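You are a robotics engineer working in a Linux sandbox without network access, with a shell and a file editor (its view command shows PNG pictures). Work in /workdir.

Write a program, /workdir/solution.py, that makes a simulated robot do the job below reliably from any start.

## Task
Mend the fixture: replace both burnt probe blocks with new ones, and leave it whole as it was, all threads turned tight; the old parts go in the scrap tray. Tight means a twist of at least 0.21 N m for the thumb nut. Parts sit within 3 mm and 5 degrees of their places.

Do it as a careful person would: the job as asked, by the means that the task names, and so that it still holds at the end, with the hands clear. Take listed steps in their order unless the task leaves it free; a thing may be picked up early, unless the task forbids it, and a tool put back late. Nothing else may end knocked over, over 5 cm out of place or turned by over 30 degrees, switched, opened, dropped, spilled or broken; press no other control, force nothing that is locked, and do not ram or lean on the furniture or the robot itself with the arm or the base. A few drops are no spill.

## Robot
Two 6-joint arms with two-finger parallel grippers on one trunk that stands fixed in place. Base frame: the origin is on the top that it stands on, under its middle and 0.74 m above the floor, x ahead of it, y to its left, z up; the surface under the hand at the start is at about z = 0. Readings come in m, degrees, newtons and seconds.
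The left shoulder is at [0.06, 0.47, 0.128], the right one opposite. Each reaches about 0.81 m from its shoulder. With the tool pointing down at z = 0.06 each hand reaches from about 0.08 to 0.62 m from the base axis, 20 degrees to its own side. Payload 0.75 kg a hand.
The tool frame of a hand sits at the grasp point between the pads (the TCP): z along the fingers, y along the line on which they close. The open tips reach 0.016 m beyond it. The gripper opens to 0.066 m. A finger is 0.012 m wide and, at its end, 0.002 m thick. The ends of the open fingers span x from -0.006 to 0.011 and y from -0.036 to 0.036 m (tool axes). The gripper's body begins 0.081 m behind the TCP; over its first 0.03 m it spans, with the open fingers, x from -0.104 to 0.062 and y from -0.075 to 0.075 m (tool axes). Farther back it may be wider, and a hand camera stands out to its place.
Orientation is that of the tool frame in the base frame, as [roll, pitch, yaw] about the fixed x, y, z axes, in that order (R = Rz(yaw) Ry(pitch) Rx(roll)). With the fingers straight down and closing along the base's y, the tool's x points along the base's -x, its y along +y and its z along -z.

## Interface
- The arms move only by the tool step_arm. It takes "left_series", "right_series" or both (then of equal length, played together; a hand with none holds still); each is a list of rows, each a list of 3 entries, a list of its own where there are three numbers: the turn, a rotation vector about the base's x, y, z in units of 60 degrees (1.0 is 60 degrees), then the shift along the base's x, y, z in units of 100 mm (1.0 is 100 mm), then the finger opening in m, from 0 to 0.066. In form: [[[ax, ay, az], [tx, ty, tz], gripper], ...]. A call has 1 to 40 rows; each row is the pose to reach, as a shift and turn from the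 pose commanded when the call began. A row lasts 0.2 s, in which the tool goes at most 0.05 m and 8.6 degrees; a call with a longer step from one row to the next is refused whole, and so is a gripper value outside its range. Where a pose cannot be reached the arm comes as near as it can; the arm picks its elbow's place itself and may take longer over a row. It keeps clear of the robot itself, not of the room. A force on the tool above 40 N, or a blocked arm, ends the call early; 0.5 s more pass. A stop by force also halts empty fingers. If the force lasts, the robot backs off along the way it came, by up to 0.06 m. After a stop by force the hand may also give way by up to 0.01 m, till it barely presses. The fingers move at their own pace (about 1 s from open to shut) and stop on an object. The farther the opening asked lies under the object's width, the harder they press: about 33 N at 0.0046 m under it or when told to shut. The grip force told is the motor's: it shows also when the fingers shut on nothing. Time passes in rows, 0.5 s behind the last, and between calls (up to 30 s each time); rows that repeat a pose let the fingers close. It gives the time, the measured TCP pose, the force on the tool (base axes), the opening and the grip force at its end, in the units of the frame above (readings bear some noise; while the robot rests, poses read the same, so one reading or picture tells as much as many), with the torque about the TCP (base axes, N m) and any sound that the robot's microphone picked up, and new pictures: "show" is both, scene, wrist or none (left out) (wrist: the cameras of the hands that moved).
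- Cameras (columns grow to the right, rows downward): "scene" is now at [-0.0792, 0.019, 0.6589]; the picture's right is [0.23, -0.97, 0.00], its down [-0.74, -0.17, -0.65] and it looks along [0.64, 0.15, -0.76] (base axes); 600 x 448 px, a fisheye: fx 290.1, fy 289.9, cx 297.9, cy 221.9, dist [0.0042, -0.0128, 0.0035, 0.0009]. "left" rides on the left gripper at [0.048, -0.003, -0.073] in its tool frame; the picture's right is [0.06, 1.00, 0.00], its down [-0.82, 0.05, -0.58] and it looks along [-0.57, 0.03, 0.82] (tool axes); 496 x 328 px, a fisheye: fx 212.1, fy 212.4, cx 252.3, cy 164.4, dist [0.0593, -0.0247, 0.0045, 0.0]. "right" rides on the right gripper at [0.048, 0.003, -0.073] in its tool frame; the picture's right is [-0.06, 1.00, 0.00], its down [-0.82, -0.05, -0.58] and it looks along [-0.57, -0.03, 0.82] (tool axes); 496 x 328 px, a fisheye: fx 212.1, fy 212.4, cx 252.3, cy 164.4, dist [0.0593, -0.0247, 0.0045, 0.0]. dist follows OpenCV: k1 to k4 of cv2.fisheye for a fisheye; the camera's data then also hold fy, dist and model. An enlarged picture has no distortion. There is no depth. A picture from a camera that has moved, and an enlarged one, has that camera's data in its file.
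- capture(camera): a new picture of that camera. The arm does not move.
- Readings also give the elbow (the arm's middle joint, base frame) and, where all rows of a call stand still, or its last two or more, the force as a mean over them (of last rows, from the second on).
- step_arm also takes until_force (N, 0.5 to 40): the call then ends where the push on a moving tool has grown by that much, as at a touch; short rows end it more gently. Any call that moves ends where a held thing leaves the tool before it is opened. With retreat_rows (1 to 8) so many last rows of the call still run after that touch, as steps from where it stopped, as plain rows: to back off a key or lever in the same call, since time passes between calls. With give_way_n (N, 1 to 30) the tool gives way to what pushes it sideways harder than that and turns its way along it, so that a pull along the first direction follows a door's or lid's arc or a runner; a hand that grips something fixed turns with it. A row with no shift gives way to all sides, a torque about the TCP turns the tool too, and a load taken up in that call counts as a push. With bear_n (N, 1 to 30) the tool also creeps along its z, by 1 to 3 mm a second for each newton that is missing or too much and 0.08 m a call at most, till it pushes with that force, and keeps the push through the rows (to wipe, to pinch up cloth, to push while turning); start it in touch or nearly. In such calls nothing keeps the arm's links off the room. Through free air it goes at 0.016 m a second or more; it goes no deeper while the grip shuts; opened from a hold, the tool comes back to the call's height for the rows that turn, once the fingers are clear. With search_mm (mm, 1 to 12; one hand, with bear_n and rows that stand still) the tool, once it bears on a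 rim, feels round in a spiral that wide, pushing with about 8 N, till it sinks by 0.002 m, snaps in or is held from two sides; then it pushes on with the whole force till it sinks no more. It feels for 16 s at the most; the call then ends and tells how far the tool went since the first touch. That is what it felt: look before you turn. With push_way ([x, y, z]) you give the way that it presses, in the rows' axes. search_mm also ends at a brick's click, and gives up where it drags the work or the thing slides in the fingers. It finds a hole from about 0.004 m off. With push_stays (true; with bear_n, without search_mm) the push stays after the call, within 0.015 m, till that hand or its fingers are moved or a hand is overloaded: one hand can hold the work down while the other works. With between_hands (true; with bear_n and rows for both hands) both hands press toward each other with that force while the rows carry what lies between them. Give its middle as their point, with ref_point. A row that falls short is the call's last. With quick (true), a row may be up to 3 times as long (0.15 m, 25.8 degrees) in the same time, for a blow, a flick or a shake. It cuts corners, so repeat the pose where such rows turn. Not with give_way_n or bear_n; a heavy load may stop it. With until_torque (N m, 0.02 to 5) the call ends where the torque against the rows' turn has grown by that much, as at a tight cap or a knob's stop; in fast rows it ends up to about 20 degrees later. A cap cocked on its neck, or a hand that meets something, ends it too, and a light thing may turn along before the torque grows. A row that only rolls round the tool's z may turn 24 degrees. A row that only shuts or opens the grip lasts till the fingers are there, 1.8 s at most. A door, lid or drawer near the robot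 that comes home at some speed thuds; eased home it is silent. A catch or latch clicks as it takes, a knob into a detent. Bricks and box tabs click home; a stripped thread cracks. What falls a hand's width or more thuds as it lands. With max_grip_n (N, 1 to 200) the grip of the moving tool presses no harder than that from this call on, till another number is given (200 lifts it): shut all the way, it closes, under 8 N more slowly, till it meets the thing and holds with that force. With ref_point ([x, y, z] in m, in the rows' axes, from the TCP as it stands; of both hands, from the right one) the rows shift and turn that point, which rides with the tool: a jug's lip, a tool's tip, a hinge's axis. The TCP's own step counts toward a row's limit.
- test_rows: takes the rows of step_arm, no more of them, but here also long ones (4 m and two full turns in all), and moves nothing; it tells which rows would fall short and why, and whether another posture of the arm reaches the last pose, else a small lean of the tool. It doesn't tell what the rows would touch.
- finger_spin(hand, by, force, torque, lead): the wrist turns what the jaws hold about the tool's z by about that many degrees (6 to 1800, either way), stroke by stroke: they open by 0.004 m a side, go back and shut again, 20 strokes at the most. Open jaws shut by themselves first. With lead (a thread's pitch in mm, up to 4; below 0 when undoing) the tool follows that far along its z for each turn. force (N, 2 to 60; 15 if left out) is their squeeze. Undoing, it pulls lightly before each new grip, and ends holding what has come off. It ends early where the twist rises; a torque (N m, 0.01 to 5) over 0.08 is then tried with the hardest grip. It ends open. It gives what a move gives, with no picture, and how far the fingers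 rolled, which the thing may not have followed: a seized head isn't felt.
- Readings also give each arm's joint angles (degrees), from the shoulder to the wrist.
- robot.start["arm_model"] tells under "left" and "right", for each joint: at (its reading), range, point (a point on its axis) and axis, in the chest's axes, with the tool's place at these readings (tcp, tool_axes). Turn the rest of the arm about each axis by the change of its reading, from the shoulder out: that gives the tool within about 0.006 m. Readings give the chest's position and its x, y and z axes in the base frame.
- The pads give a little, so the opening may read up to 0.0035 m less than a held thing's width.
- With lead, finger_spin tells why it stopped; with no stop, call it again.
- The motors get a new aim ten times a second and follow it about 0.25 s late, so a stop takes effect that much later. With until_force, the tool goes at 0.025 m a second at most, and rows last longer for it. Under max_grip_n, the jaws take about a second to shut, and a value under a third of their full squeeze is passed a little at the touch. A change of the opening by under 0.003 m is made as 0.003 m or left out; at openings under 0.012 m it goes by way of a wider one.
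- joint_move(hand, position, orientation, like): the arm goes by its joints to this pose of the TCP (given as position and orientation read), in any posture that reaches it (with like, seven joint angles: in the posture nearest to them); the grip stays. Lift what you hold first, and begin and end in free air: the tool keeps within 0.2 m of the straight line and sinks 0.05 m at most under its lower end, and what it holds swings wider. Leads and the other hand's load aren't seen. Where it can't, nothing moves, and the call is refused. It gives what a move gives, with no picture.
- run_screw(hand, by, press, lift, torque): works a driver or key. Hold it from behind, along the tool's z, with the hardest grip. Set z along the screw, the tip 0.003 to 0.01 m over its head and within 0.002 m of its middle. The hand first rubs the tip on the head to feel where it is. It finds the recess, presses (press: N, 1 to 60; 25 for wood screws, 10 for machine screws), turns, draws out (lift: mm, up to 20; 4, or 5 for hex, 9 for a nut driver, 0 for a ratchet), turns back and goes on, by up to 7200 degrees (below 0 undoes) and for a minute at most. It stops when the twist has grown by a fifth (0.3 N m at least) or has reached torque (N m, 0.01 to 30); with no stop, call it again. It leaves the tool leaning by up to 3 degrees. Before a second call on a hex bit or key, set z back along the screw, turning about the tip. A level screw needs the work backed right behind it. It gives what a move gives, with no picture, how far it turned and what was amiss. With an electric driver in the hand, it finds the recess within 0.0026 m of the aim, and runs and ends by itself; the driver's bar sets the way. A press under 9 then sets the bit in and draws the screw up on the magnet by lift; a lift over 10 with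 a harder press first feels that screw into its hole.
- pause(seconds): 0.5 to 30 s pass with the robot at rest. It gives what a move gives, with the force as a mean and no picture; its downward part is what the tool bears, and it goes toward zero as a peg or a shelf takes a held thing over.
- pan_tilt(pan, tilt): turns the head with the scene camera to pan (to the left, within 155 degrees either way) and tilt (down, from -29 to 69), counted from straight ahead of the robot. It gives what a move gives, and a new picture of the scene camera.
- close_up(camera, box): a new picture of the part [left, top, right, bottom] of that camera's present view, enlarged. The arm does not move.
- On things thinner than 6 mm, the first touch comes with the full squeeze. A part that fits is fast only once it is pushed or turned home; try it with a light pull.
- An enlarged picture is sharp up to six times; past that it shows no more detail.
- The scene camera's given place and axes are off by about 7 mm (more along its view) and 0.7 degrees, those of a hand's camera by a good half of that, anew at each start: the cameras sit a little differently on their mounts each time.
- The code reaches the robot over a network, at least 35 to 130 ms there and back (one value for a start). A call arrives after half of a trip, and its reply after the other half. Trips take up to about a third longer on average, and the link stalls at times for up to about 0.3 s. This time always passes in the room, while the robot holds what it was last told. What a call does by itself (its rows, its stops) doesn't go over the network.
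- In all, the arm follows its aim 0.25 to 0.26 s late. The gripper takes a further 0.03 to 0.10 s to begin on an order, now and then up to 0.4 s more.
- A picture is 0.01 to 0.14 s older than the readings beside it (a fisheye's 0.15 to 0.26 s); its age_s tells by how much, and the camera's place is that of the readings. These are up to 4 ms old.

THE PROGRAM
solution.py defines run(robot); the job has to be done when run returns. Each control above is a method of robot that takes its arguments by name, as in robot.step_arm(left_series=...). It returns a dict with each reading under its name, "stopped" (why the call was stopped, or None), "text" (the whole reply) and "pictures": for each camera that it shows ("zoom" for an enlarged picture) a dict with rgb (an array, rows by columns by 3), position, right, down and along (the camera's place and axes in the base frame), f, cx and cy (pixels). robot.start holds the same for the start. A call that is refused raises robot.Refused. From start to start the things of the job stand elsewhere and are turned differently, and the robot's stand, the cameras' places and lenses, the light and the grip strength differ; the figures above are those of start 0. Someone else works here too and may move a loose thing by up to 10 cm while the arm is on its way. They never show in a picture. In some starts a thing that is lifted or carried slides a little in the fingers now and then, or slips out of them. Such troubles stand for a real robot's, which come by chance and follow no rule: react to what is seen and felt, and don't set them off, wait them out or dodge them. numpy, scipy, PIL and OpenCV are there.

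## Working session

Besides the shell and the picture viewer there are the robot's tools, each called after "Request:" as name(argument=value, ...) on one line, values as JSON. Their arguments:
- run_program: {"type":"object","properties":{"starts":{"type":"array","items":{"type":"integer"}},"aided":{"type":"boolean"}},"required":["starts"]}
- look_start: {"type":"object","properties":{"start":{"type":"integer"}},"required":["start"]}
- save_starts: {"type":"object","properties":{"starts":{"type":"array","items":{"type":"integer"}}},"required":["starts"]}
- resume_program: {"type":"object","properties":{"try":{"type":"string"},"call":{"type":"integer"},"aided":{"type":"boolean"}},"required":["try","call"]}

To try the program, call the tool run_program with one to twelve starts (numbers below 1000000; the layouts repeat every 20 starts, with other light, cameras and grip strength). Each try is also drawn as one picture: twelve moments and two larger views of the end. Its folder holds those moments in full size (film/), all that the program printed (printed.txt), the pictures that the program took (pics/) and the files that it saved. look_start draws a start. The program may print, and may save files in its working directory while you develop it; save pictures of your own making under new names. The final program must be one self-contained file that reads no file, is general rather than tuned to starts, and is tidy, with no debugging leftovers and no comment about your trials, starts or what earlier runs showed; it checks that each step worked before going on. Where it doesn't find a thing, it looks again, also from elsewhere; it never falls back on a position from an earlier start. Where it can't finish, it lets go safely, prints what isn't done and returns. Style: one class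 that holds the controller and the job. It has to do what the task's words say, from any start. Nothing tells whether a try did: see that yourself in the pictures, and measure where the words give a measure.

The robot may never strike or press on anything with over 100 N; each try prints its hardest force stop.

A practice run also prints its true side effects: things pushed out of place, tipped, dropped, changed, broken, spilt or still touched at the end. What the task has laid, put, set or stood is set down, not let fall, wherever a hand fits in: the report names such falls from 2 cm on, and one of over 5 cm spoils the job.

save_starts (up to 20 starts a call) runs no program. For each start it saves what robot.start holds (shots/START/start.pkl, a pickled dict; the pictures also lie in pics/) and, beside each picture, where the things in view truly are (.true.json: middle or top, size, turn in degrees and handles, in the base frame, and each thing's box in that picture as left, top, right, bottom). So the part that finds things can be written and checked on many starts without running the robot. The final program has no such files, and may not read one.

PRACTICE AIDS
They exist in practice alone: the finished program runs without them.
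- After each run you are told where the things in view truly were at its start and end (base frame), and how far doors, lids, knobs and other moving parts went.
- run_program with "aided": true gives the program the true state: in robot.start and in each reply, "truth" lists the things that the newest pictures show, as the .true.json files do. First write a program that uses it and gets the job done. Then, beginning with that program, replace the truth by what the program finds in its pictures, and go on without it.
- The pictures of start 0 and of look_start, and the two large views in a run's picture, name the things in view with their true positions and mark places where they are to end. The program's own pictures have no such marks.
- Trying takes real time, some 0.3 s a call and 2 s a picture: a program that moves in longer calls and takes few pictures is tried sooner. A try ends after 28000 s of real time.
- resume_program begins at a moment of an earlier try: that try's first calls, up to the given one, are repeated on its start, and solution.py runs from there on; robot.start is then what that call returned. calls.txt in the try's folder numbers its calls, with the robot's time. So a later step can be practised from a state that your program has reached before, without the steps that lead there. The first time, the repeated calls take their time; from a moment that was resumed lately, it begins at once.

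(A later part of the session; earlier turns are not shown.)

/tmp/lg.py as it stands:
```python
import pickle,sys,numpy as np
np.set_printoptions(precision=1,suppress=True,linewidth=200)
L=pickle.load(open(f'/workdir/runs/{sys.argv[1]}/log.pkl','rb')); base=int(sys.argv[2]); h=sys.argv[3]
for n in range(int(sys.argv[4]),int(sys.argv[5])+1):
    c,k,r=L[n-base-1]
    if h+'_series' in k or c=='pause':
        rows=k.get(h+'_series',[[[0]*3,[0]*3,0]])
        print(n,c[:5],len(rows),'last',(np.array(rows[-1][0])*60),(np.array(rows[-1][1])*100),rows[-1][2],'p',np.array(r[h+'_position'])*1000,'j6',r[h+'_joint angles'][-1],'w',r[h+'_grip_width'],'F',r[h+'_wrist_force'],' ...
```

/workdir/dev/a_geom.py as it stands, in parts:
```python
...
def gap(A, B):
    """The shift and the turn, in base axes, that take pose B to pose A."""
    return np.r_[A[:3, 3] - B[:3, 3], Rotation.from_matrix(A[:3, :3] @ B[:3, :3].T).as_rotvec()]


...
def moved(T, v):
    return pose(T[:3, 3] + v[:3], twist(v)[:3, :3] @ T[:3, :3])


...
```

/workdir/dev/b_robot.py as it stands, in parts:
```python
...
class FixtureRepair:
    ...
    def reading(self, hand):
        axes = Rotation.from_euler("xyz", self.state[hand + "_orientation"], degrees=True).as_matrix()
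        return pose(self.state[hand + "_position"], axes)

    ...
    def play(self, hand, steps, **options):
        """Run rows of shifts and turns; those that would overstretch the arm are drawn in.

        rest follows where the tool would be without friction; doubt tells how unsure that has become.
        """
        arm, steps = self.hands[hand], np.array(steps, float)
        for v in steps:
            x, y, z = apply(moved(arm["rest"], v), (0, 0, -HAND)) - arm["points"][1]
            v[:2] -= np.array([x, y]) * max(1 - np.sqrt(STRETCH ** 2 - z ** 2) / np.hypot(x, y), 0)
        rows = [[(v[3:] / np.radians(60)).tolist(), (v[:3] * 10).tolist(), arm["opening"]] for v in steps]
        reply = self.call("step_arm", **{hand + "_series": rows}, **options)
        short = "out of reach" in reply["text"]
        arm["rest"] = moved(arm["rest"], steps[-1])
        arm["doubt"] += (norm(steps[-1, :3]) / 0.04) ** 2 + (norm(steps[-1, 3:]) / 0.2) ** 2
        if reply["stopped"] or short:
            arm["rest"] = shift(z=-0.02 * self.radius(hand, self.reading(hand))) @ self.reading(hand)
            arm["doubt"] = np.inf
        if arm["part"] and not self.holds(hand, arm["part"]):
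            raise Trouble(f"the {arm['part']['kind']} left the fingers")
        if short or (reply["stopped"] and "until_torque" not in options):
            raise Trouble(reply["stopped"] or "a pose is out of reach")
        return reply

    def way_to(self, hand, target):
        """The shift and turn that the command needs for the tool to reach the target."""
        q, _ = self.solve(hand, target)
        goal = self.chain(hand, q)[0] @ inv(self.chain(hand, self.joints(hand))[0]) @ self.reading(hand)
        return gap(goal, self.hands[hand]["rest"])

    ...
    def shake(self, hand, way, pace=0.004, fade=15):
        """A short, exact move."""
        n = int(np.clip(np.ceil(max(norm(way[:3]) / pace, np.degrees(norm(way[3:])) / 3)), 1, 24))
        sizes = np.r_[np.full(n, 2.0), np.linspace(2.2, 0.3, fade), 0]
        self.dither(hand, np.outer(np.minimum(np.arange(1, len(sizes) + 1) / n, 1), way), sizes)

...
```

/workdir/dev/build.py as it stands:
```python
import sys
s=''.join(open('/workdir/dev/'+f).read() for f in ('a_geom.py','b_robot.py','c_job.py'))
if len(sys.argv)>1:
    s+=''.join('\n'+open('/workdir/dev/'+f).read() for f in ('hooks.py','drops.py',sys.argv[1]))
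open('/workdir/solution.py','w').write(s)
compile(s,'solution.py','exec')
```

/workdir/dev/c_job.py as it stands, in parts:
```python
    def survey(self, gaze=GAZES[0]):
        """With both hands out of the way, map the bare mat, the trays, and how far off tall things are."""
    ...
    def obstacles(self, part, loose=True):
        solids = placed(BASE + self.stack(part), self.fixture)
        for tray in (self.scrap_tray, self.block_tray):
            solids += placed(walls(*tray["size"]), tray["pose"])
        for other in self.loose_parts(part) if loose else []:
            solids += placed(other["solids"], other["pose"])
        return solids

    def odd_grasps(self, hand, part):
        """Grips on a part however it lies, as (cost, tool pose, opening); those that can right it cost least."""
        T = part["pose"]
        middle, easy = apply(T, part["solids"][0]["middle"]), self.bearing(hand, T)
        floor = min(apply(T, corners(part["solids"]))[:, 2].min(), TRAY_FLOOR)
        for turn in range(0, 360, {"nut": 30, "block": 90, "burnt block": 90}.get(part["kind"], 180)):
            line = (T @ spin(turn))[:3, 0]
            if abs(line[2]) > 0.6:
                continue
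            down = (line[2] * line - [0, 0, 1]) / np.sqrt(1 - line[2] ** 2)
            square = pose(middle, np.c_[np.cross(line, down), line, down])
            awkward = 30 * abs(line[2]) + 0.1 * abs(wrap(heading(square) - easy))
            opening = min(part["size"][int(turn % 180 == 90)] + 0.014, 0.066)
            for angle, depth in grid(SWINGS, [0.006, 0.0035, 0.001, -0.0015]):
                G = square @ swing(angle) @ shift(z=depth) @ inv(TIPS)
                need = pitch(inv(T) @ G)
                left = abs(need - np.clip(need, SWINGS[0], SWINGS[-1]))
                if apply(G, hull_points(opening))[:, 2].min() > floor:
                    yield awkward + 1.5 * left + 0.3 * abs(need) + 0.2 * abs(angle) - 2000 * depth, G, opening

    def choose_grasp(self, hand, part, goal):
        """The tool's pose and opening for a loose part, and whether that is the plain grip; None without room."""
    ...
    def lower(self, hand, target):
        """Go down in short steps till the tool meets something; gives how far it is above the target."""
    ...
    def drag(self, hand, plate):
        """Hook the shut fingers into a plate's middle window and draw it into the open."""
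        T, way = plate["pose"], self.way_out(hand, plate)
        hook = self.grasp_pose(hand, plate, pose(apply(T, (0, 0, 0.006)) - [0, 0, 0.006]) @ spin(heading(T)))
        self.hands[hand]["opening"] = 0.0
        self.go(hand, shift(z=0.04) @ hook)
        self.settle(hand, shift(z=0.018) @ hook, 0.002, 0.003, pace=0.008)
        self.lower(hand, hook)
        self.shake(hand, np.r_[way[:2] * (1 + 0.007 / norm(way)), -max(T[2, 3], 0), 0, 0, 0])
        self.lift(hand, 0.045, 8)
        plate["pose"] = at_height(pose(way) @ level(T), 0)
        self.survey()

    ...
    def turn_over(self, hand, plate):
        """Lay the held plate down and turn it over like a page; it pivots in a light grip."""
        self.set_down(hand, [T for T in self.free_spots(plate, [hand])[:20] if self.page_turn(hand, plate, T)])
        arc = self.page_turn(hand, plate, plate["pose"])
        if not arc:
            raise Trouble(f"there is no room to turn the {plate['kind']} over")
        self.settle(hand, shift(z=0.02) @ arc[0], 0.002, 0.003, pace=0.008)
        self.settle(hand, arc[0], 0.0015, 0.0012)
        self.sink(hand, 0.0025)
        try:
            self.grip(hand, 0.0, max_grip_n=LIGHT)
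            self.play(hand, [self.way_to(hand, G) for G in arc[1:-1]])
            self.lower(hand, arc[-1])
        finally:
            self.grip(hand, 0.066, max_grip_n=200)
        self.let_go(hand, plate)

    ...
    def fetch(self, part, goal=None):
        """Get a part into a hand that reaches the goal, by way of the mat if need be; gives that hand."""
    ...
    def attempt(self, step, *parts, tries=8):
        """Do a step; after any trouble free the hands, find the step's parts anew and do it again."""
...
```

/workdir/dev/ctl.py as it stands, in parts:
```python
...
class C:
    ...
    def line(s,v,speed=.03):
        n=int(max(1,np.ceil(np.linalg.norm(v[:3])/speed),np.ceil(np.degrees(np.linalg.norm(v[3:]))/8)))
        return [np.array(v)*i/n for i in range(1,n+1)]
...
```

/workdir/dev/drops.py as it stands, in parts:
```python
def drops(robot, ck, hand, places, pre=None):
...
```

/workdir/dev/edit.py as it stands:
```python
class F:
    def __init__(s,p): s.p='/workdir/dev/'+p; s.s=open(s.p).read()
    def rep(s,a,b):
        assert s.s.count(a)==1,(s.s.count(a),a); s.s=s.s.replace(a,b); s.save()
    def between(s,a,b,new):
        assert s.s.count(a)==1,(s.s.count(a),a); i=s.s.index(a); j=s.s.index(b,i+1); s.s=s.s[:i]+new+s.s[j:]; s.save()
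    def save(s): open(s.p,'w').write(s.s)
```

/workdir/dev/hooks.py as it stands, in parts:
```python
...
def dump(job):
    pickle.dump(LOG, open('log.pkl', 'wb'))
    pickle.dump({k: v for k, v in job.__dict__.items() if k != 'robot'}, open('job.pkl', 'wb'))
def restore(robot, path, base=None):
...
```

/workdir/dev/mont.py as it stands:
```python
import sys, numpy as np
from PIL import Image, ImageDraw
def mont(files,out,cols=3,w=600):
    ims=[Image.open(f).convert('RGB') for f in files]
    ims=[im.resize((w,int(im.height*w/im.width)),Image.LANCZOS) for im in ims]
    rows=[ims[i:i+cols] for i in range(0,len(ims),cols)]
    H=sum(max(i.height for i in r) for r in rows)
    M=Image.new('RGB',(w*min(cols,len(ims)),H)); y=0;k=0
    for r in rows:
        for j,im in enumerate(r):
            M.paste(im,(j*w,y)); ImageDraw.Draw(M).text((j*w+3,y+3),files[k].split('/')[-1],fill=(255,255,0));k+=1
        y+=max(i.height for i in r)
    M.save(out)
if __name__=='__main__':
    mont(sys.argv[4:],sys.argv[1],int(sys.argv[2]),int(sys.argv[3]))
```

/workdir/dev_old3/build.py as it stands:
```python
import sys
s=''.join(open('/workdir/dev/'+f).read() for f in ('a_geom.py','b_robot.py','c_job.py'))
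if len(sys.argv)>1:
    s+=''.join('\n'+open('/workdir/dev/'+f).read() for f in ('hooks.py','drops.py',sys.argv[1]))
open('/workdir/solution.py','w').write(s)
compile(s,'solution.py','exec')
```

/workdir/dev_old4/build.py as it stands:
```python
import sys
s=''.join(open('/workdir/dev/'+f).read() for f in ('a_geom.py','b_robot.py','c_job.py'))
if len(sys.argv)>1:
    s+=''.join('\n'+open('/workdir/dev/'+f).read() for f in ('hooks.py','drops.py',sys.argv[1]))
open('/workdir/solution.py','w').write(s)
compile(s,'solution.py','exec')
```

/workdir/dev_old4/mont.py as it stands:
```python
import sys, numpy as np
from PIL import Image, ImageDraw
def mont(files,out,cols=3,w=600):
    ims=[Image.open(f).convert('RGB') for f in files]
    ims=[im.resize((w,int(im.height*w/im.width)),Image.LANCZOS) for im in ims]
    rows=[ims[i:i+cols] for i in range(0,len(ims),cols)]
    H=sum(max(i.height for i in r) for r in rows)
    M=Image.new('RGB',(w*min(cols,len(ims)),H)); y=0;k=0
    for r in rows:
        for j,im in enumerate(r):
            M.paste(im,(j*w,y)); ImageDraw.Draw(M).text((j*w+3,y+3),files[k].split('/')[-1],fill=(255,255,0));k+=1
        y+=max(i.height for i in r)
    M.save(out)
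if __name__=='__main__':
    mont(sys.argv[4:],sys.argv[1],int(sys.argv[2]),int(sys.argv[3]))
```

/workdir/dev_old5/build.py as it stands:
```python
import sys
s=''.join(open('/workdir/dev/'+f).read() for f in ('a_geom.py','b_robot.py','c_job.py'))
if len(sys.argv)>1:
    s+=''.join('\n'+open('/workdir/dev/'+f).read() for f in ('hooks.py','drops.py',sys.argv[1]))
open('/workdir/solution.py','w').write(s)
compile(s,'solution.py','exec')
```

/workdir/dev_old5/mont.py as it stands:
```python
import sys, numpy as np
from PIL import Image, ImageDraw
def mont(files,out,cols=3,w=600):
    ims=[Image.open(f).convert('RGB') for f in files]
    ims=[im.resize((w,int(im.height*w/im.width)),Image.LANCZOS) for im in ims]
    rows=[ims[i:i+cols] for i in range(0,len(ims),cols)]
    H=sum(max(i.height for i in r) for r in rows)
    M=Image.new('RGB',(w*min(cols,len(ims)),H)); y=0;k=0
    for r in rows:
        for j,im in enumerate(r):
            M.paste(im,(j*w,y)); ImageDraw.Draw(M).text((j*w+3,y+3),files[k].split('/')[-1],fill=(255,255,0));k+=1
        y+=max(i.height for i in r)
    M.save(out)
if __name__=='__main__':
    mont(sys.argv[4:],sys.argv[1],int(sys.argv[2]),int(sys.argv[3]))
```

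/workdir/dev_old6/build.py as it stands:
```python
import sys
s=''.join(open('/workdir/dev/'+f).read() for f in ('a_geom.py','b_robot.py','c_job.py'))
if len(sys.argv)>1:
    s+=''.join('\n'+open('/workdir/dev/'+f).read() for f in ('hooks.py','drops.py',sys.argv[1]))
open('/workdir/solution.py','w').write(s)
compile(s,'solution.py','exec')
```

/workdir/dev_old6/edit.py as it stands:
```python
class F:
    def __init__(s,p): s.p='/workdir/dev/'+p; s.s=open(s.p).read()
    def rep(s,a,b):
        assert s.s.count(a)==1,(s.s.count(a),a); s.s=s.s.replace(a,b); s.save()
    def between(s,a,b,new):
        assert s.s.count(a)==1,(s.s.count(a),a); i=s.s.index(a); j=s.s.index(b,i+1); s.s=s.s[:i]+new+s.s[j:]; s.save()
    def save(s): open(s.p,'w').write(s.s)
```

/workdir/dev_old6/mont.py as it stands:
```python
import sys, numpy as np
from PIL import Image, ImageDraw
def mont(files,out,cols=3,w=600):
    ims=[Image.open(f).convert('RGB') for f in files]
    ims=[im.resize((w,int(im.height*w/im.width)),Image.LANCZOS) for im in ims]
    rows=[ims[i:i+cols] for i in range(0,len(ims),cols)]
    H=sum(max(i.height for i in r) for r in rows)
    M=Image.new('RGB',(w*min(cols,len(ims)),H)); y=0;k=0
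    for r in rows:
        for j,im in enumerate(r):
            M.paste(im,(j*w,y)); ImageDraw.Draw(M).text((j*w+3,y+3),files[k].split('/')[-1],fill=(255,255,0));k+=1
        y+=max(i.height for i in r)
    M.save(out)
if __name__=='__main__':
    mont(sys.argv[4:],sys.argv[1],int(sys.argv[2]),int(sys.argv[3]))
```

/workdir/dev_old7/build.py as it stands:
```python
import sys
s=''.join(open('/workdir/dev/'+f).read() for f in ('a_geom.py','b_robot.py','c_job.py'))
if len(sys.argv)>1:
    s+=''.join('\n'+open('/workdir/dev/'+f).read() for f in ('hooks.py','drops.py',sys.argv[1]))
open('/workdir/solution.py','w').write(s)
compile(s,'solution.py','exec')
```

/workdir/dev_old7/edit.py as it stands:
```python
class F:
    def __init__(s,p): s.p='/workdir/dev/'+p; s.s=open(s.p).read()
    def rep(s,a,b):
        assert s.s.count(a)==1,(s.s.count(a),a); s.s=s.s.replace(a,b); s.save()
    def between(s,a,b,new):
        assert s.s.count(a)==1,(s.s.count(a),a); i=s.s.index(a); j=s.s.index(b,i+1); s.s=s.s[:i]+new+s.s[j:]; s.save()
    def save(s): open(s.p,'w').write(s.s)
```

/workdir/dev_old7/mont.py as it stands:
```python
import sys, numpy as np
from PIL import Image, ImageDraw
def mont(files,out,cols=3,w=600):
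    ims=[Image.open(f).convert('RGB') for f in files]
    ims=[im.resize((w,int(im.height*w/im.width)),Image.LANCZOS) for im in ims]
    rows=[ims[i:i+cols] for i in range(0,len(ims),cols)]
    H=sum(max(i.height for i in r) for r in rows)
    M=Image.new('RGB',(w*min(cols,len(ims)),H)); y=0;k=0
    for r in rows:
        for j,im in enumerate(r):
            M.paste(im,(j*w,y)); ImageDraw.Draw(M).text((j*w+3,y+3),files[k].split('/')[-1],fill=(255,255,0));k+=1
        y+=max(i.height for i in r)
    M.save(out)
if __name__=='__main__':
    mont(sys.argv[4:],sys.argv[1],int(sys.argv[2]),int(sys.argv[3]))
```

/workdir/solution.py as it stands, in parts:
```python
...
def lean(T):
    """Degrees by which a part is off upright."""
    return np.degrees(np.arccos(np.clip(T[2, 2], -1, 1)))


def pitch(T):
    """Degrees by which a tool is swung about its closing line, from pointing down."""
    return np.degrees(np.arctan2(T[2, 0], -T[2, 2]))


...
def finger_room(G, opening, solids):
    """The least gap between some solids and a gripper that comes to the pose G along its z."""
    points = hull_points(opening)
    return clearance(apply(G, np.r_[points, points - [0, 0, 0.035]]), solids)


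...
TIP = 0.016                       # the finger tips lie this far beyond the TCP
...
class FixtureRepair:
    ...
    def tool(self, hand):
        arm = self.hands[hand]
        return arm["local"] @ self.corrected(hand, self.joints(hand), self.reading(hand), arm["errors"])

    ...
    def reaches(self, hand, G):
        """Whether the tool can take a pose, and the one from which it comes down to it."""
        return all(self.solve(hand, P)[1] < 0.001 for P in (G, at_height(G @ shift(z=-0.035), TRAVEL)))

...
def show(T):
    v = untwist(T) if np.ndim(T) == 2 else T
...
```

View /tmp/m.png

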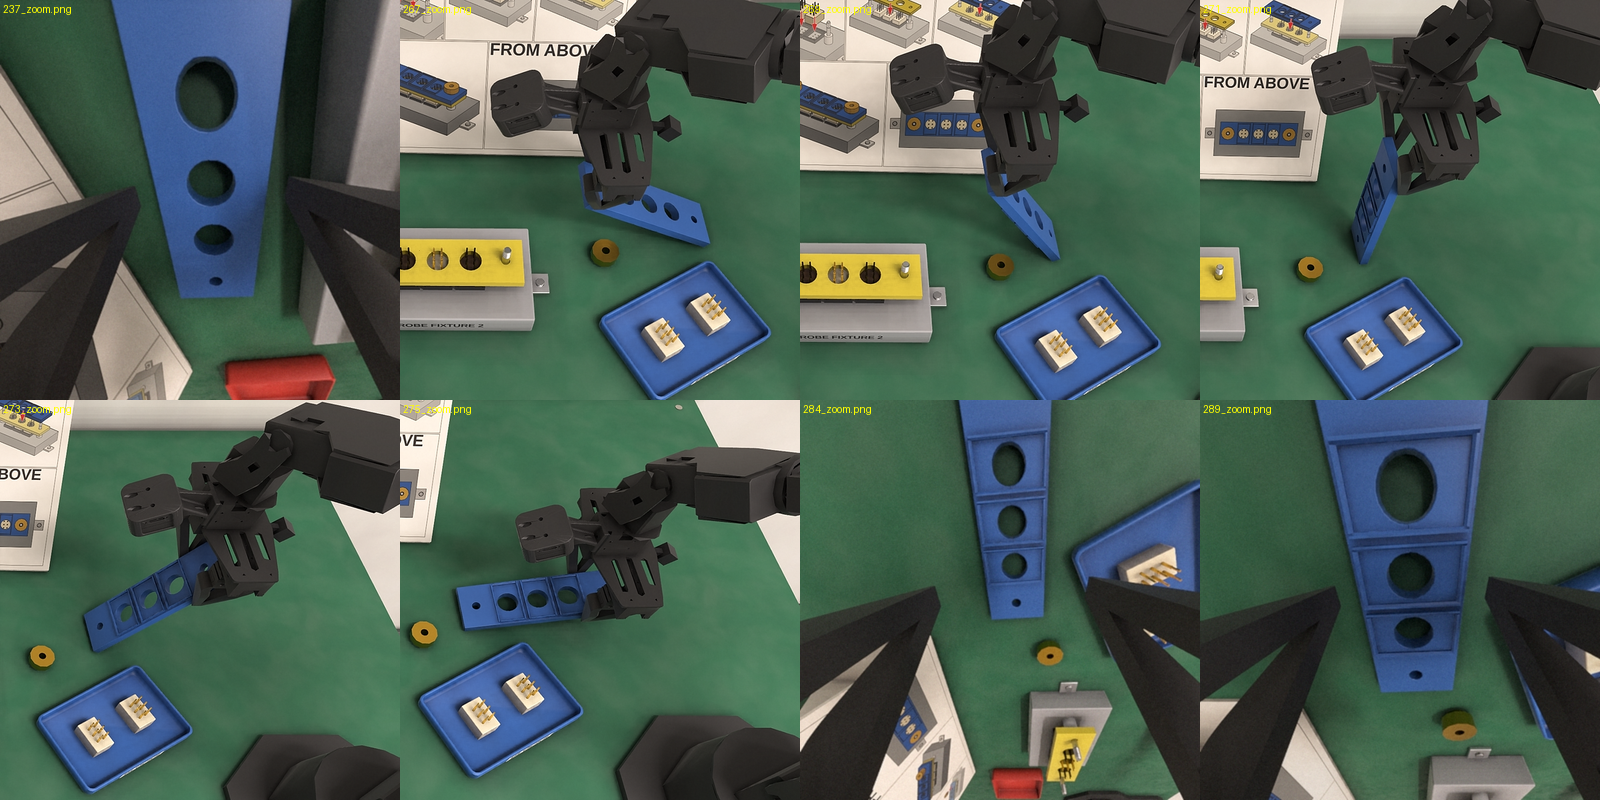

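```bash
cd /workdir/dev; python3 - <<'E'
from edit import F
f=F('c_job.py')
f.rep('''            self.lower(hand, arc[-1])
''','''            self.shake(hand, self.way_to(hand, arc[-1]))
''')
f.rep('''            if abs(line[2]) > 0.6:''','''            if abs(line[2]) > (0.87 if "plate" in part["kind"] else 0.6):''')
E
grep -rn "out of reach" ../runs/04*/log.txt ../runs/036*/log.txt | cut -c1-330 | head; grep -n "drop 7\|DROP 7" -A25 ../runs/042_start90/log.txt | cut -c1-200 | head -60
```

```text
../runs/043_start91/log.txt:67:   [236] step_arm: right hand out of reach, approached as far as the arm can: row 11 (row 11: the arm would meet the robot's body; short by 0.013 m and 2.0 degrees)
../runs/043_start91/log.txt:68:Trouble: a pose is out of reach.
../runs/043_start91/log.txt:80:   [254] step_arm: right hand out of reach, approached as far as the arm can: row 3 (row 3: the arm would meet the robot's body; short by 0.004 m and 1.0 degrees)
../runs/043_start91/log.txt:81:Trouble: a pose is out of reach.
203:== [511] t=1093.6 DROP 7
204-Trouble: dropped.
205-== [515] t=1097.0 free_hands [] -> 
206-   [519] fit#74 sight_fixture share 0.86 d [-0.03 -0.14 -0.67  0.08  0.24 -0.02]
207-   [519] fit#75 sight_fixture share 0.86 d [-0.02 -0.01 -0.02  0.01  0.05 -0.  ]
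208-   [519] fit#76 sight_seated share 0.10 d [-0.08 -0.05  0.86 -0.38 -0.   -0.38]
209-   [519] sight_seated guide plate False raised 11.6
210-   [519] fit#77 sight_loose share 0.14 d [ 0.55  0.72 -0.74 -0.2   0.04 -1.74] [127.   3.  54.] lean 0 merit 0.12
211-   [519] fit#78 sight_loose share 0.72 d [-3.08  0.59  1.36  0.28  0.3   1.22] [136.  18.  52.] lean 49 merit 0.65
212-   [519] fit#79 sight_loose share 0.12 d [ 1.3  -0.8   1.24  0.07  0.   -1.5 ] [ 134. -158.   -4.] lean 0 merit 0.10
213-   [519] fit#80 sight_loose share 0.24 d [ 0.44  0.18  0.96 -0.16  0.83 -1.94] [139. -80.  47.] lean 32 merit 0.20
214-   [519] search_view guide plate True [135.59  17.68  52.29] lean 49 heading -30
215-== [519] t=1101.7 look_for ['guide plate'] -> 
216-   [526] fit#81 sight_loose share 0.98 d [-4.91 -2.84  3.85  0.9   0.87  2.68] [134.  18.  59.] lean 50 merit 0.89
217-   [526] search_view guide plate True [134.47  18.5   58.95] lean 50 heading -29
218-   [526] choose_grasp None
219-Trouble: the fingers have no room at the guide plate.
220-== [530] t=1119.4 free_hands [] -> 
221-   [533] fit#82 sight_fixture share 0.82 d [ 0.33 -0.17  0.16 -0.07 -0.   -0.02]
222-   [533] fit#83 sight_fixture share 0.82 d [ 0.   -0.    0.   -0.01 -0.    0.  ]
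223-   [533] fit#84 sight_seated share 0.07 d [ 0.05 -0.01  0.35 -0.17  0.01  0.09]
224-   [533] sight_seated guide plate False raised 11.6
225-   [533] fit#85 sight_loose share 0.98 d [ 0.52  0.24  0.34 -0.32  0.03  0.47] [133.  21.  59.] lean 50 merit 0.88
226-   [533] search_view guide plate True [133.09  21.39  58.75] lean 50 heading -29
227-== [533] t=1122.3 look_for ['guide plate'] -> 
228-   [540] fit#86 sight_loose share 0.98 d [ 0.05 -0.31  0.    0.37  0.01 -0.34] [134.  19.  59.] lean 50 merit 0.89
```

```bash
cd /workdir/dev; python3 - <<'E'
from edit import F
f=F('b_robot.py')
f.rep('''        short = "out of reach" in reply["text"]
        arm["rest"] = moved(arm["rest"], steps[-1])
''','''        arm["rest"] = moved(arm["rest"], steps[-1])
        short = "out of reach" in reply["text"] and norm(gap(self.reading(hand), arm["rest"])[:3]) > 0.02
''')
E
cat > x21.py <<'E'
def run(robot):
    import contextlib, traceback
    j=restore(robot,'042_start90/ck/519.pkl'); part=[p for p in j.parts if p['kind']=='guide plate'][0]; out=[]
    f=open('log.txt','w')
    try:
      with contextlib.redirect_stdout(f):
        def step(p): j.survey(); return j.fetch(p,j.fixture)
        hand=j.attempt(step,part,tries=3)
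        out.append('done')
    except Exception: out.append(traceback.format_exc()[-500:])
    finally: f.close(); dump(j); print('\n'.join(out))
E
python3 build.py x21.py; ls ../runs/042_start90/views | tail -20; cat /tmp/vm.py
```

```text
368_guide.pkl
375_guide.pkl
397_guide.pkl
416_guide.pkl
423_guide.pkl
444_guide.pkl
462_guide.pkl
467_guide.pkl
489_guide.pkl
497_guide.pkl
519_guide.pkl
526_guide.pkl
533_guide.pkl
540_guide.pkl
547_guide.pkl
553_guide.pkl
560_guide.pkl
567_guide.pkl
574_guide.pkl
581_guide.pkl
import sys,pickle,cv2,numpy as np,os
fs=sys.argv[1:]; ims=[]
for f in fs:
    im=cv2.resize(pickle.load(open(f,'rb'))[0]['rgb'],(400,400),interpolation=cv2.INTER_AREA)[...,::-1].copy()
    cv2.putText(im,os.path.basename(f),(4,14),0,.5,(0,255,255)); ims.append(im)
while len(ims)%4: ims.append(ims[0]*0)
cv2.imwrite('/tmp/m.png',np.vstack([np.hstack(ims[i:i+4]) for i in range(0,len(ims),4)]))
```

Request:
resume_program(try="042_start90", call=519)

```text
start 90: the program ran to its end; ended at 1261 s after 72 calls; force stops 1, the hardest at 40 N; side effects: pf guide is still touched; picture: runs/045_start90/film.png
truly, at the start (base frame, m): probe block middle [0.169, -0.248, 0.023], turned -103.0 degrees; probe block middle [0.125, 0.05, 0.049], turned -90.0 degrees; probe block middle [0.155, -0.306, 0.023], turned -103.0 degrees; guide plate middle [0.125, 0.05, 0.053], turned -90.0 degrees; nest plate middle [0.125, 0.05, 0.063], turned -90.0 degrees; thumb nut middle [0.125, 0.12, 0.075], turned -90.0 degrees; thumb nut middle [0.125, -0.02, 0.075], turned -90.0 degrees; burnt probe block middle [0.125, 0.084, 0.049], turned -90.0 degrees; burnt probe block middle [0.125, 0.016, 0.049], turned -90.0 degrees; scrap tray inside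 top [0.205, 0.32, 0.004], turned -90.0 degrees; leaflet middle [0.427, -0.005, 0.133], turned -80.0 degrees; block tray middle [0.162, -0.277, 0.008], turned -103.0 degrees; scrap tray middle [0.205, 0.32, 0.013], turned -90.0 degrees
truly, at the end (base frame, m): probe block middle [0.169, -0.248, 0.023], turned -103.0 degrees; probe block middle [0.125, 0.05, 0.049], turned -90.0 degrees; probe block middle [0.155, -0.306, 0.023], turned -103.0 degrees; guide plate middle [0.234, 0.049, 0.032], turned -91.0 degrees; nest plate middle [0.345, 0.36, 0.006], turned -91.0 degrees; thumb nut middle [-0.033, 0.188, 0.008], turned 173.0 degrees; thumb nut middle [0.147, -0.137, 0.008], turned -132.0 degrees; burnt probe block middle [0.125, 0.084, 0.049], turned -90.0 degrees; burnt probe block middle [0.125, 0.016, 0.049], turned -90.0 degrees; scrap tray inside top [0.205, 0.32, 0.004], turned -90.0 degrees; leaflet middle [0.427, -0.005, 0.133], turned -80.0 degrees; scrap tray middle [0.205, 0.32, 0.013], turned -90.0 degrees; block tray middle [0.162, -0.277, 0.008], turned -103.0 degrees
done
```

```bash
cd /workdir; grep -v "fit#" runs/045_start90/log.txt | cut -c1-220; ls runs/045_start90/pics
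```

```text
   [525] search_view guide plate False [135.59  17.68  52.29] lean 49 heading -30
Trouble: the guide plate isn't where it was.
== [529] t=1118.6 free_hands [] -> 
   [532] sight_seated guide plate False raised 11.6
   [532] search_view guide plate True [185.97  63.8   18.82] lean 44 heading -179
== [532] t=1121.5 look_for ['guide plate'] -> 
   [539] search_view guide plate True [186.15  63.43  18.69] lean 44 heading -180
   [539] choose_grasp None
   [542] t=1144.3 settle left n=2 ok=True miss [ 0.52 -0.35  1.65 -0.44 -0.18 -0.06]
   [547] lower -7.0 lag 4.6
   [548] STOPPED step_arm stopped in row 17 (left hand): the force on the tool passed its limit at 40 N (the reading
Trouble: stopped in row 17 (left hand): the force on the tool passed its limit at 40 N (the readings are from after the stop); the commanded pose is now the measured one.
== [553] t=1172.2 free_hands [] -> 
   [556] sight_seated guide plate False raised 11.6
   [556] search_view guide plate True [207.15  56.16  -0.5 ] lean 0 heading -0
== [556] t=1174.8 look_for ['guide plate'] -> 
   [563] search_view guide plate True [207.43  56.16   0.72] lean 0 heading -0
   [563] choose_grasp None
   [567] t=1199.3 settle left n=2 ok=True miss [ 0.68  0.15  0.23  0.25  0.1  -0.06]
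   [570] lower -0.3 lag 4.8
== [576] t=1224.3 drag ['left', 'guide plate'] -> 
   [580] search_view guide plate True [229.21  55.08   1.32] lean 0 heading -0
   [580] choose_grasp [229.19  51.38  18.82] pitch 0 heading -90 roll 0 need 0 (0.066, True)
   [584] t=1241.0 settle left n=1 ok=True miss [-0.52  0.91 -1.14  0.25  0.09  0.23]
   [588] t=1254.2 settle left n=3 ok=True miss [-0.19  0.67  0.4   0.05  0.19 -0.26]
== [591] t=1261.0 pick_up ['left', 'guide plate'] -> True
578_zoom.json
578_zoom.png
581_scene.json
581_scene.png
584_zoom.json
584_zoom.png
591_zoom.json
591_zoom.png
594_scene.json
594_scene.png
598_zoom.json
598_zoom.png
615_zoom.json
615_zoom.png
618_scene.json
618_scene.png
622_zoom.json
622_zoom.png
635_scene.json
635_scene.png
639_zoom.json
639_zoom.png
644_zoom.json
644_zoom.png
```

```bash
cd /workdir; P=runs/045_start90/pics; python3 dev/mont.py /tmp/m.png 4 400 $P/578_zoom.png $P/581_scene.png $P/584_zoom.png $P/591_zoom.png $P/598_zoom.png $P/615_zoom.png $P/622_zoom.png $P/639_zoom.png; python3 /tmp/lg.py 045_start90 519 left 540 550
```

```text
540 step_ 3 last [-0.1  0.1 -0.1] [  4.4  -0.3 -48.3] 0.0 p [198.8  43.8 100.2] j6 -19.7 w 0.0 F [-0.3, -0.8, 1.8] Tz -0.05 
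541 step_ 19 last [ 0.  -0.1 -0. ] [  0.6   0.2 -22.4] 0.0 p [199.4  47.7  70.1] j6 -19.6 w 0.0 F [-0.6, 1.7, -1.0] Tz 0.03 
542 step_ 19 last [0.8 0.7 0. ] [ -1.7   3.6 -22.8] 0.0 p [197.9  50.8  49. ] j6 -19.9 w 0.0 F [0.5, 1.1, 0.0] Tz -0.04 
543 step_ 13 last [0. 0. 0.] [ 0.  0. -7.] 0.0 p [196.2  51.8  39.3] j6 -19.8 w 0.0 F [-0.3, -0.5, -0.8] Tz -0.02 
544 step_ 14 last [0. 0. 0.] [ 0.   0.  -9.7] 0.0 p [197.6  52.7  30.6] j6 -19.8 w 0.0 F [0.5, -0.3, 0.0] Tz 0.0 
545 step_ 13 last [0. 0. 0.] [ 0.   0.  -7.3] 0.0 p [199.8  53.2  25.4] j6 -19.9 w 0.0 F [0.2, 1.9, -0.1] Tz -0.01 
546 step_ 12 last [0. 0. 0.] [ 0.   0.  -4.1] 0.0 p [200.9  51.6  23. ] j6 -20.0 w 0.0 F [1.4, -0.4, 1.8] Tz -0.05 
547 step_ 11 last [0. 0. 0.] [ 0.   0.  -2.4] 0.0 p [202.   50.6  22.3] j6 -20.0 w 0.0 F [1.6, -2.0, 3.8] Tz -0.04 
548 step_ 31 last [0. 0. 0.] [ 57.    0.  -18.7] 0.0 p [221.7  44.9  13.3] j6 -25.5 w 0.0 F [0.2, 2.3, -1.1] Tz 0.02 stopped in row 17 (left hand): the force on the tool passed 
549 step_ 12 last [0. 0. 0.] [ 0.  0. 36.] 0.0 p [220.4  47.5  39. ] j6 -25.4 w 0.0 F [-0.4, -0.6, -4.0] Tz -0.01 
550 step_ 6 last [0. 0. 0.] [ 0.   0.  89.7] 0.0 p [221.   42.8 127.9] j6 -25.1 w 0.0 F [0.9, -0.4, -3.1] Tz 0.04 
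```

View /tmp/m.png

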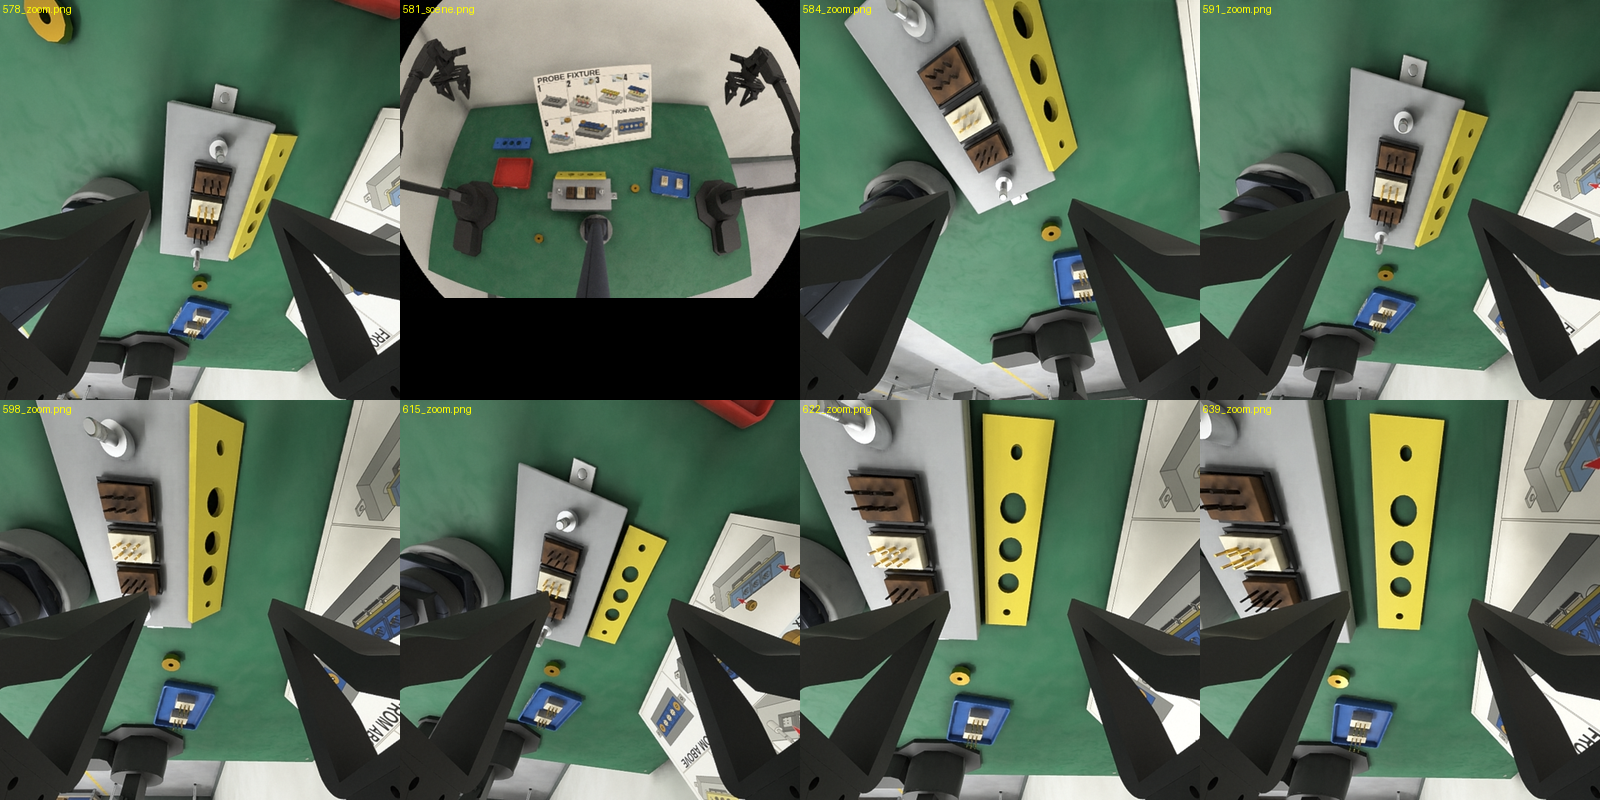

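```bash
cd /workdir/dev; python3 - <<'E'
from edit import F
f=F('c_job.py')
f.rep('''        self.shake(hand, np.r_[way[:2] * (1 + 0.007 / norm(way)), -max(T[2, 3], 0), 0, 0, 0])
''','''        down = min(TIP + 0.003 - self.tool(hand)[2, 3], 0)
        self.shake(hand, np.r_[way[:2] * (1 + 0.007 / norm(way)), down, 0, 0, 0])
''')
E
python3 build.py x21.py; cd /tmp; cat > /tmp/g1.py <<'E'
import pickle,os,types
os.chdir('/tmp')
exec(open('/workdir/solution.py').read())
r=types.SimpleNamespace(start={})
j=restore(r,'042_start90/ck/533.pkl')
p=[p for p in j.parts if p['kind']=='guide plate'][0]
print(show(p['pose']), lean(p['pose']))
for h in ('left','right'):
    c=j.choose_grasp(h,p,j.fixture)
    sol=j.obstacles(p)
    L=[(round(c,1),round(finger_room(G,o,sol)*1000,1),j.reaches(h,G),round(pitch(G))) for c,G,o in j.odd_grasps(h,p)]
    print(len(L),sorted(L)[:30])
E
python3 /tmp/g1.py; python3 /tmp/vm.py /workdir/runs/042_start90/views/5{19,26,33,40}_guide.pkl
```

```text
[133.09  21.39  58.75   4.77  50.59 -30.33] 50.16869738317706
   [533] choose_grasp [143.66  14.15  69.87] pitch -16 heading -128 roll -49 need -4 (0.064, False)
88 [(np.float64(18.4), np.float64(2.2), False, -8), (np.float64(19.4), np.float64(2.6), False, 0), (np.float64(19.8), np.float64(1.9), True, -16), (np.float64(23.4), np.float64(3.8), False, -8), (np.float64(23.6), np.float64(2.2), False, 9), (np.float64(24.0), np.float64(1.6), True, -25), (np.float64(24.4), np.float64(4.3), False, 0), (np.float64(24.8), np.float64(3.4), True, -16), (np.float64(26.8), np.float64(2.2), False, 9), (np.float64(27.6), np.float64(2.6), False, 0), (np.float64(27.8), np.float64(1.8), False, 17), (np.float64(28.2), np.float64(1.5), True, -33), (np.float64(28.4), np.float64(5.5), False, -8), (np.float64(28.6), np.float64(3.8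), False, 9), (np.float64(28.7), np.float64(1.8), True, 17), (np.float64(29.0), np.float64(3.1), True, -25), (np.float64(29.4), np.float64(5.9), False, 0), (np.float64(29.8), np.float64(5.0), True, -16), (np.float64(31.7), np.float64(2.2), False, -8), (np.float64(31.8), np.float64(3.8), False, 9), (np.float64(32.4), np.float64(1.4), True, -42), (np.float64(32.6), np.float64(4.3), False, 0), (np.float64(32.8), np.float64(3.4), False, 17), (np.float64(32.9), np.float64(1.6), True, 26), (np.float64(33.2), np.float64(2.9), True, -33), (np.float64(33.4), np.float64(7.1), False, -8), (np.float64(33.6), np.float64(5.4), False, 9), (np.float64(33.7), np.float64(3.4), True, 17), (np.float64(34.0), np.float64(4.6), True, -25), (np.float64(34.4), np.float64(7.5), False, 0)]
   [533] choose_grasp [145.68  17.41  69.5 ] pitch 0 heading 52 roll 49 need -12 (0.064, False)
88 [(np.float64(16.5), np.float64(2.2), True, 9), (np.float64(17.4), np.float64(2.6), True, 0), (np.float64(18.4), np.float64(1.8), True, 17), (np.float64(21.4), np.float64(2.2), True, -8), (np.float64(21.5), np.float64(3.8), True, 9), (np.float64(22.4), np.float64(4.3), True, 0), (np.float64(22.6), np.float64(1.6), True, 26), (np.float64(23.4), np.float64(3.4), True, 17), (np.float64(25.6), np.float64(1.9), True, -16), (np.float64(26.4), np.float64(3.8), True, -8), (np.float64(26.5), np.float64(5.4), True, 9), (np.float64(26.8), np.float64(1.5), True, 34), (np.float64(27.4), np.float64(5.9), True, 0), (np.float64(27.6), np.float64(3.1), True, 26), (np.float64(28.4), np.float64(5.0), True, 17), (np.float64(28.7), np.float64(2.2), False, -8), (np.float64(29.7), np.float64(2.6), False, 0), (np.float64(29.8), np.float64(1.6), True, -25), (np.float64(30.0), np.float64(1.9), False, -16), (np.float64(30.6), np.float64(3.4),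 True, -16), (np.float64(31.4), np.float64(5.5), True, -8), (np.float64(31.5), np.float64(7.0), True, 9), (np.float64(31.8), np.float64(2.8), True, 34), (np.float64(32.4), np.float64(7.5), True, 0), (np.float64(32.6), np.float64(4.6), True, 26), (np.float64(33.4), np.float64(6.5), True, 17), (np.float64(33.7), np.float64(3.8), False, -8), (np.float64(33.9), np.float64(2.2), False, 9), (np.float64(34.0), np.float64(1.5), True, -33), (np.float64(34.2), np.float64(1.6), False, -25)]
```

View /tmp/m.png

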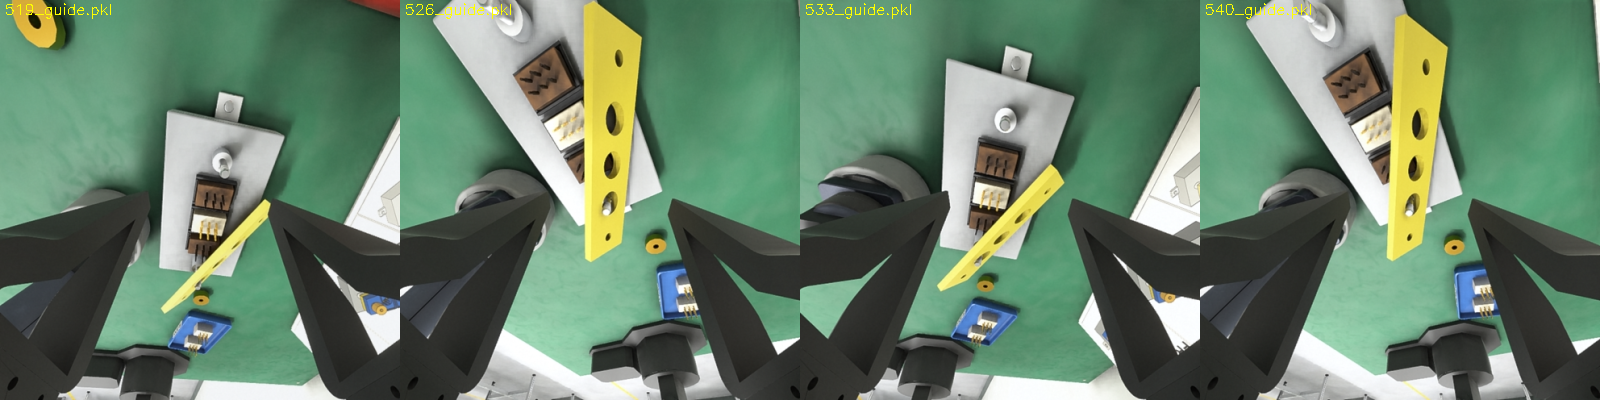

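```bash
cd /workdir; cat > dev/x22.py <<'E'
def run(robot):
    P=[(.034*np.sin(np.radians(-t)),-.07+.034*np.cos(np.radians(t)),.087,t,0) for t in (-30,-40,-22,35)]+[(.01,-.03,.11,-8,0),(.012,-.036,.1,-15,0),(.05,.0,.1,0,0)]
    drops(robot,'041_start90/ck/191.pkl','left',P)
E
python3 dev/build.py x22.py
```

```text
(no output)
```

Request:
resume_program(try="041_start90", call=191)

```text
start 90: the program ran to its end; ended at 923 s after 243 calls; force stops 0; side effects: pf guide is still touched; picture: runs/046_start90/film.png
truly, at the start (base frame, m): probe block middle [0.169, -0.248, 0.023], turned -103.0 degrees; probe block middle [0.125, 0.05, 0.049], turned -90.0 degrees; probe block middle [0.155, -0.306, 0.023], turned -103.0 degrees; guide plate middle [0.125, 0.05, 0.053], turned -90.0 degrees; nest plate middle [0.125, 0.05, 0.063], turned -90.0 degrees; thumb nut middle [0.125, 0.12, 0.075], turned -90.0 degrees; thumb nut middle [0.125, -0.02, 0.075], turned -90.0 degrees; burnt probe block middle [0.125, 0.084, 0.049], turned -90.0 degrees; burnt probe block middle [0.125, 0.016, 0.049], turned -90.0 degrees; scrap tray inside top [0.205, 0.32, 0.004], turned -90.0 degrees; leaflet middle [0.427, -0.005, 0.133], turned -80.0 degrees; block tray middle [0.162, -0.277, 0.008], turned -103.0 degrees; scrap tray middle [0.205, 0.32, 0.013], turned -90.0 degrees
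truly, at the end (base frame, m): probe block middle [0.169, -0.248, 0.023], turned -103.0 degrees; probe block middle [0.125, 0.05, 0.049], turned -90.0 degrees; probe block middle [0.155, -0.306, 0.023], turned -103.0 degrees; guide plate middle [0.095, 0.005, 0.053], turned -43.0 degrees; nest plate middle [0.345, 0.36, 0.006], turned -91.0 degrees; thumb nut middle [-0.033, 0.188, 0.008], turned 173.0 degrees; thumb nut middle [0.147, -0.137, 0.008], turned -132.0 degrees; burnt probe block middle [0.125, 0.084, 0.049], turned -90.0 degrees; burnt probe block middle [0.125, 0.016, 0.049], turned -90.0 degrees; scrap tray inside top [0.205, 0.32, 0.004], turned -90.0 degrees; block tray middle [0.162, -0.277, 0.008], turned -103.0 degrees; leaflet middle [0.427, -0.005, 0.133], turned -80.0 degrees; scrap tray middle [0.205, 0.32, 0.013], turned -90.0 degrees
   found [154.69  -2.55  40.88] lean 20 head 111
drop 0 [195] recovered after 47 calls 98s
   found [155.23  -9.93  37.27] lean 18 head -83
drop 1 [247] recovered after 50 calls 105s
   found [129.7   25.78  58.44] lean 46 head -20
drop 2 [302] recovered after 53 calls 117s
   found [94.13 13.03 52.6 ] lean 42 head -133
   found [94.24 13.46 53.07] lean 42 head -134
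   found [90.29 16.14 52.86] lean 40 head -133
   found [90.18 15.4  52.1 ] lean 40 head -133
   found [90.12 15.7  52.31] lean 40 head -133
Traceback (most recent call last):
  File "solution.py", line 1863, in drops
    hand=j.attempt(step,part,tries=6)
  File "solution.py", line 1666, in attempt
    raise Trouble(f"a step failed {tries} times")
<run_path>.Trouble: a step failed 6 times
```

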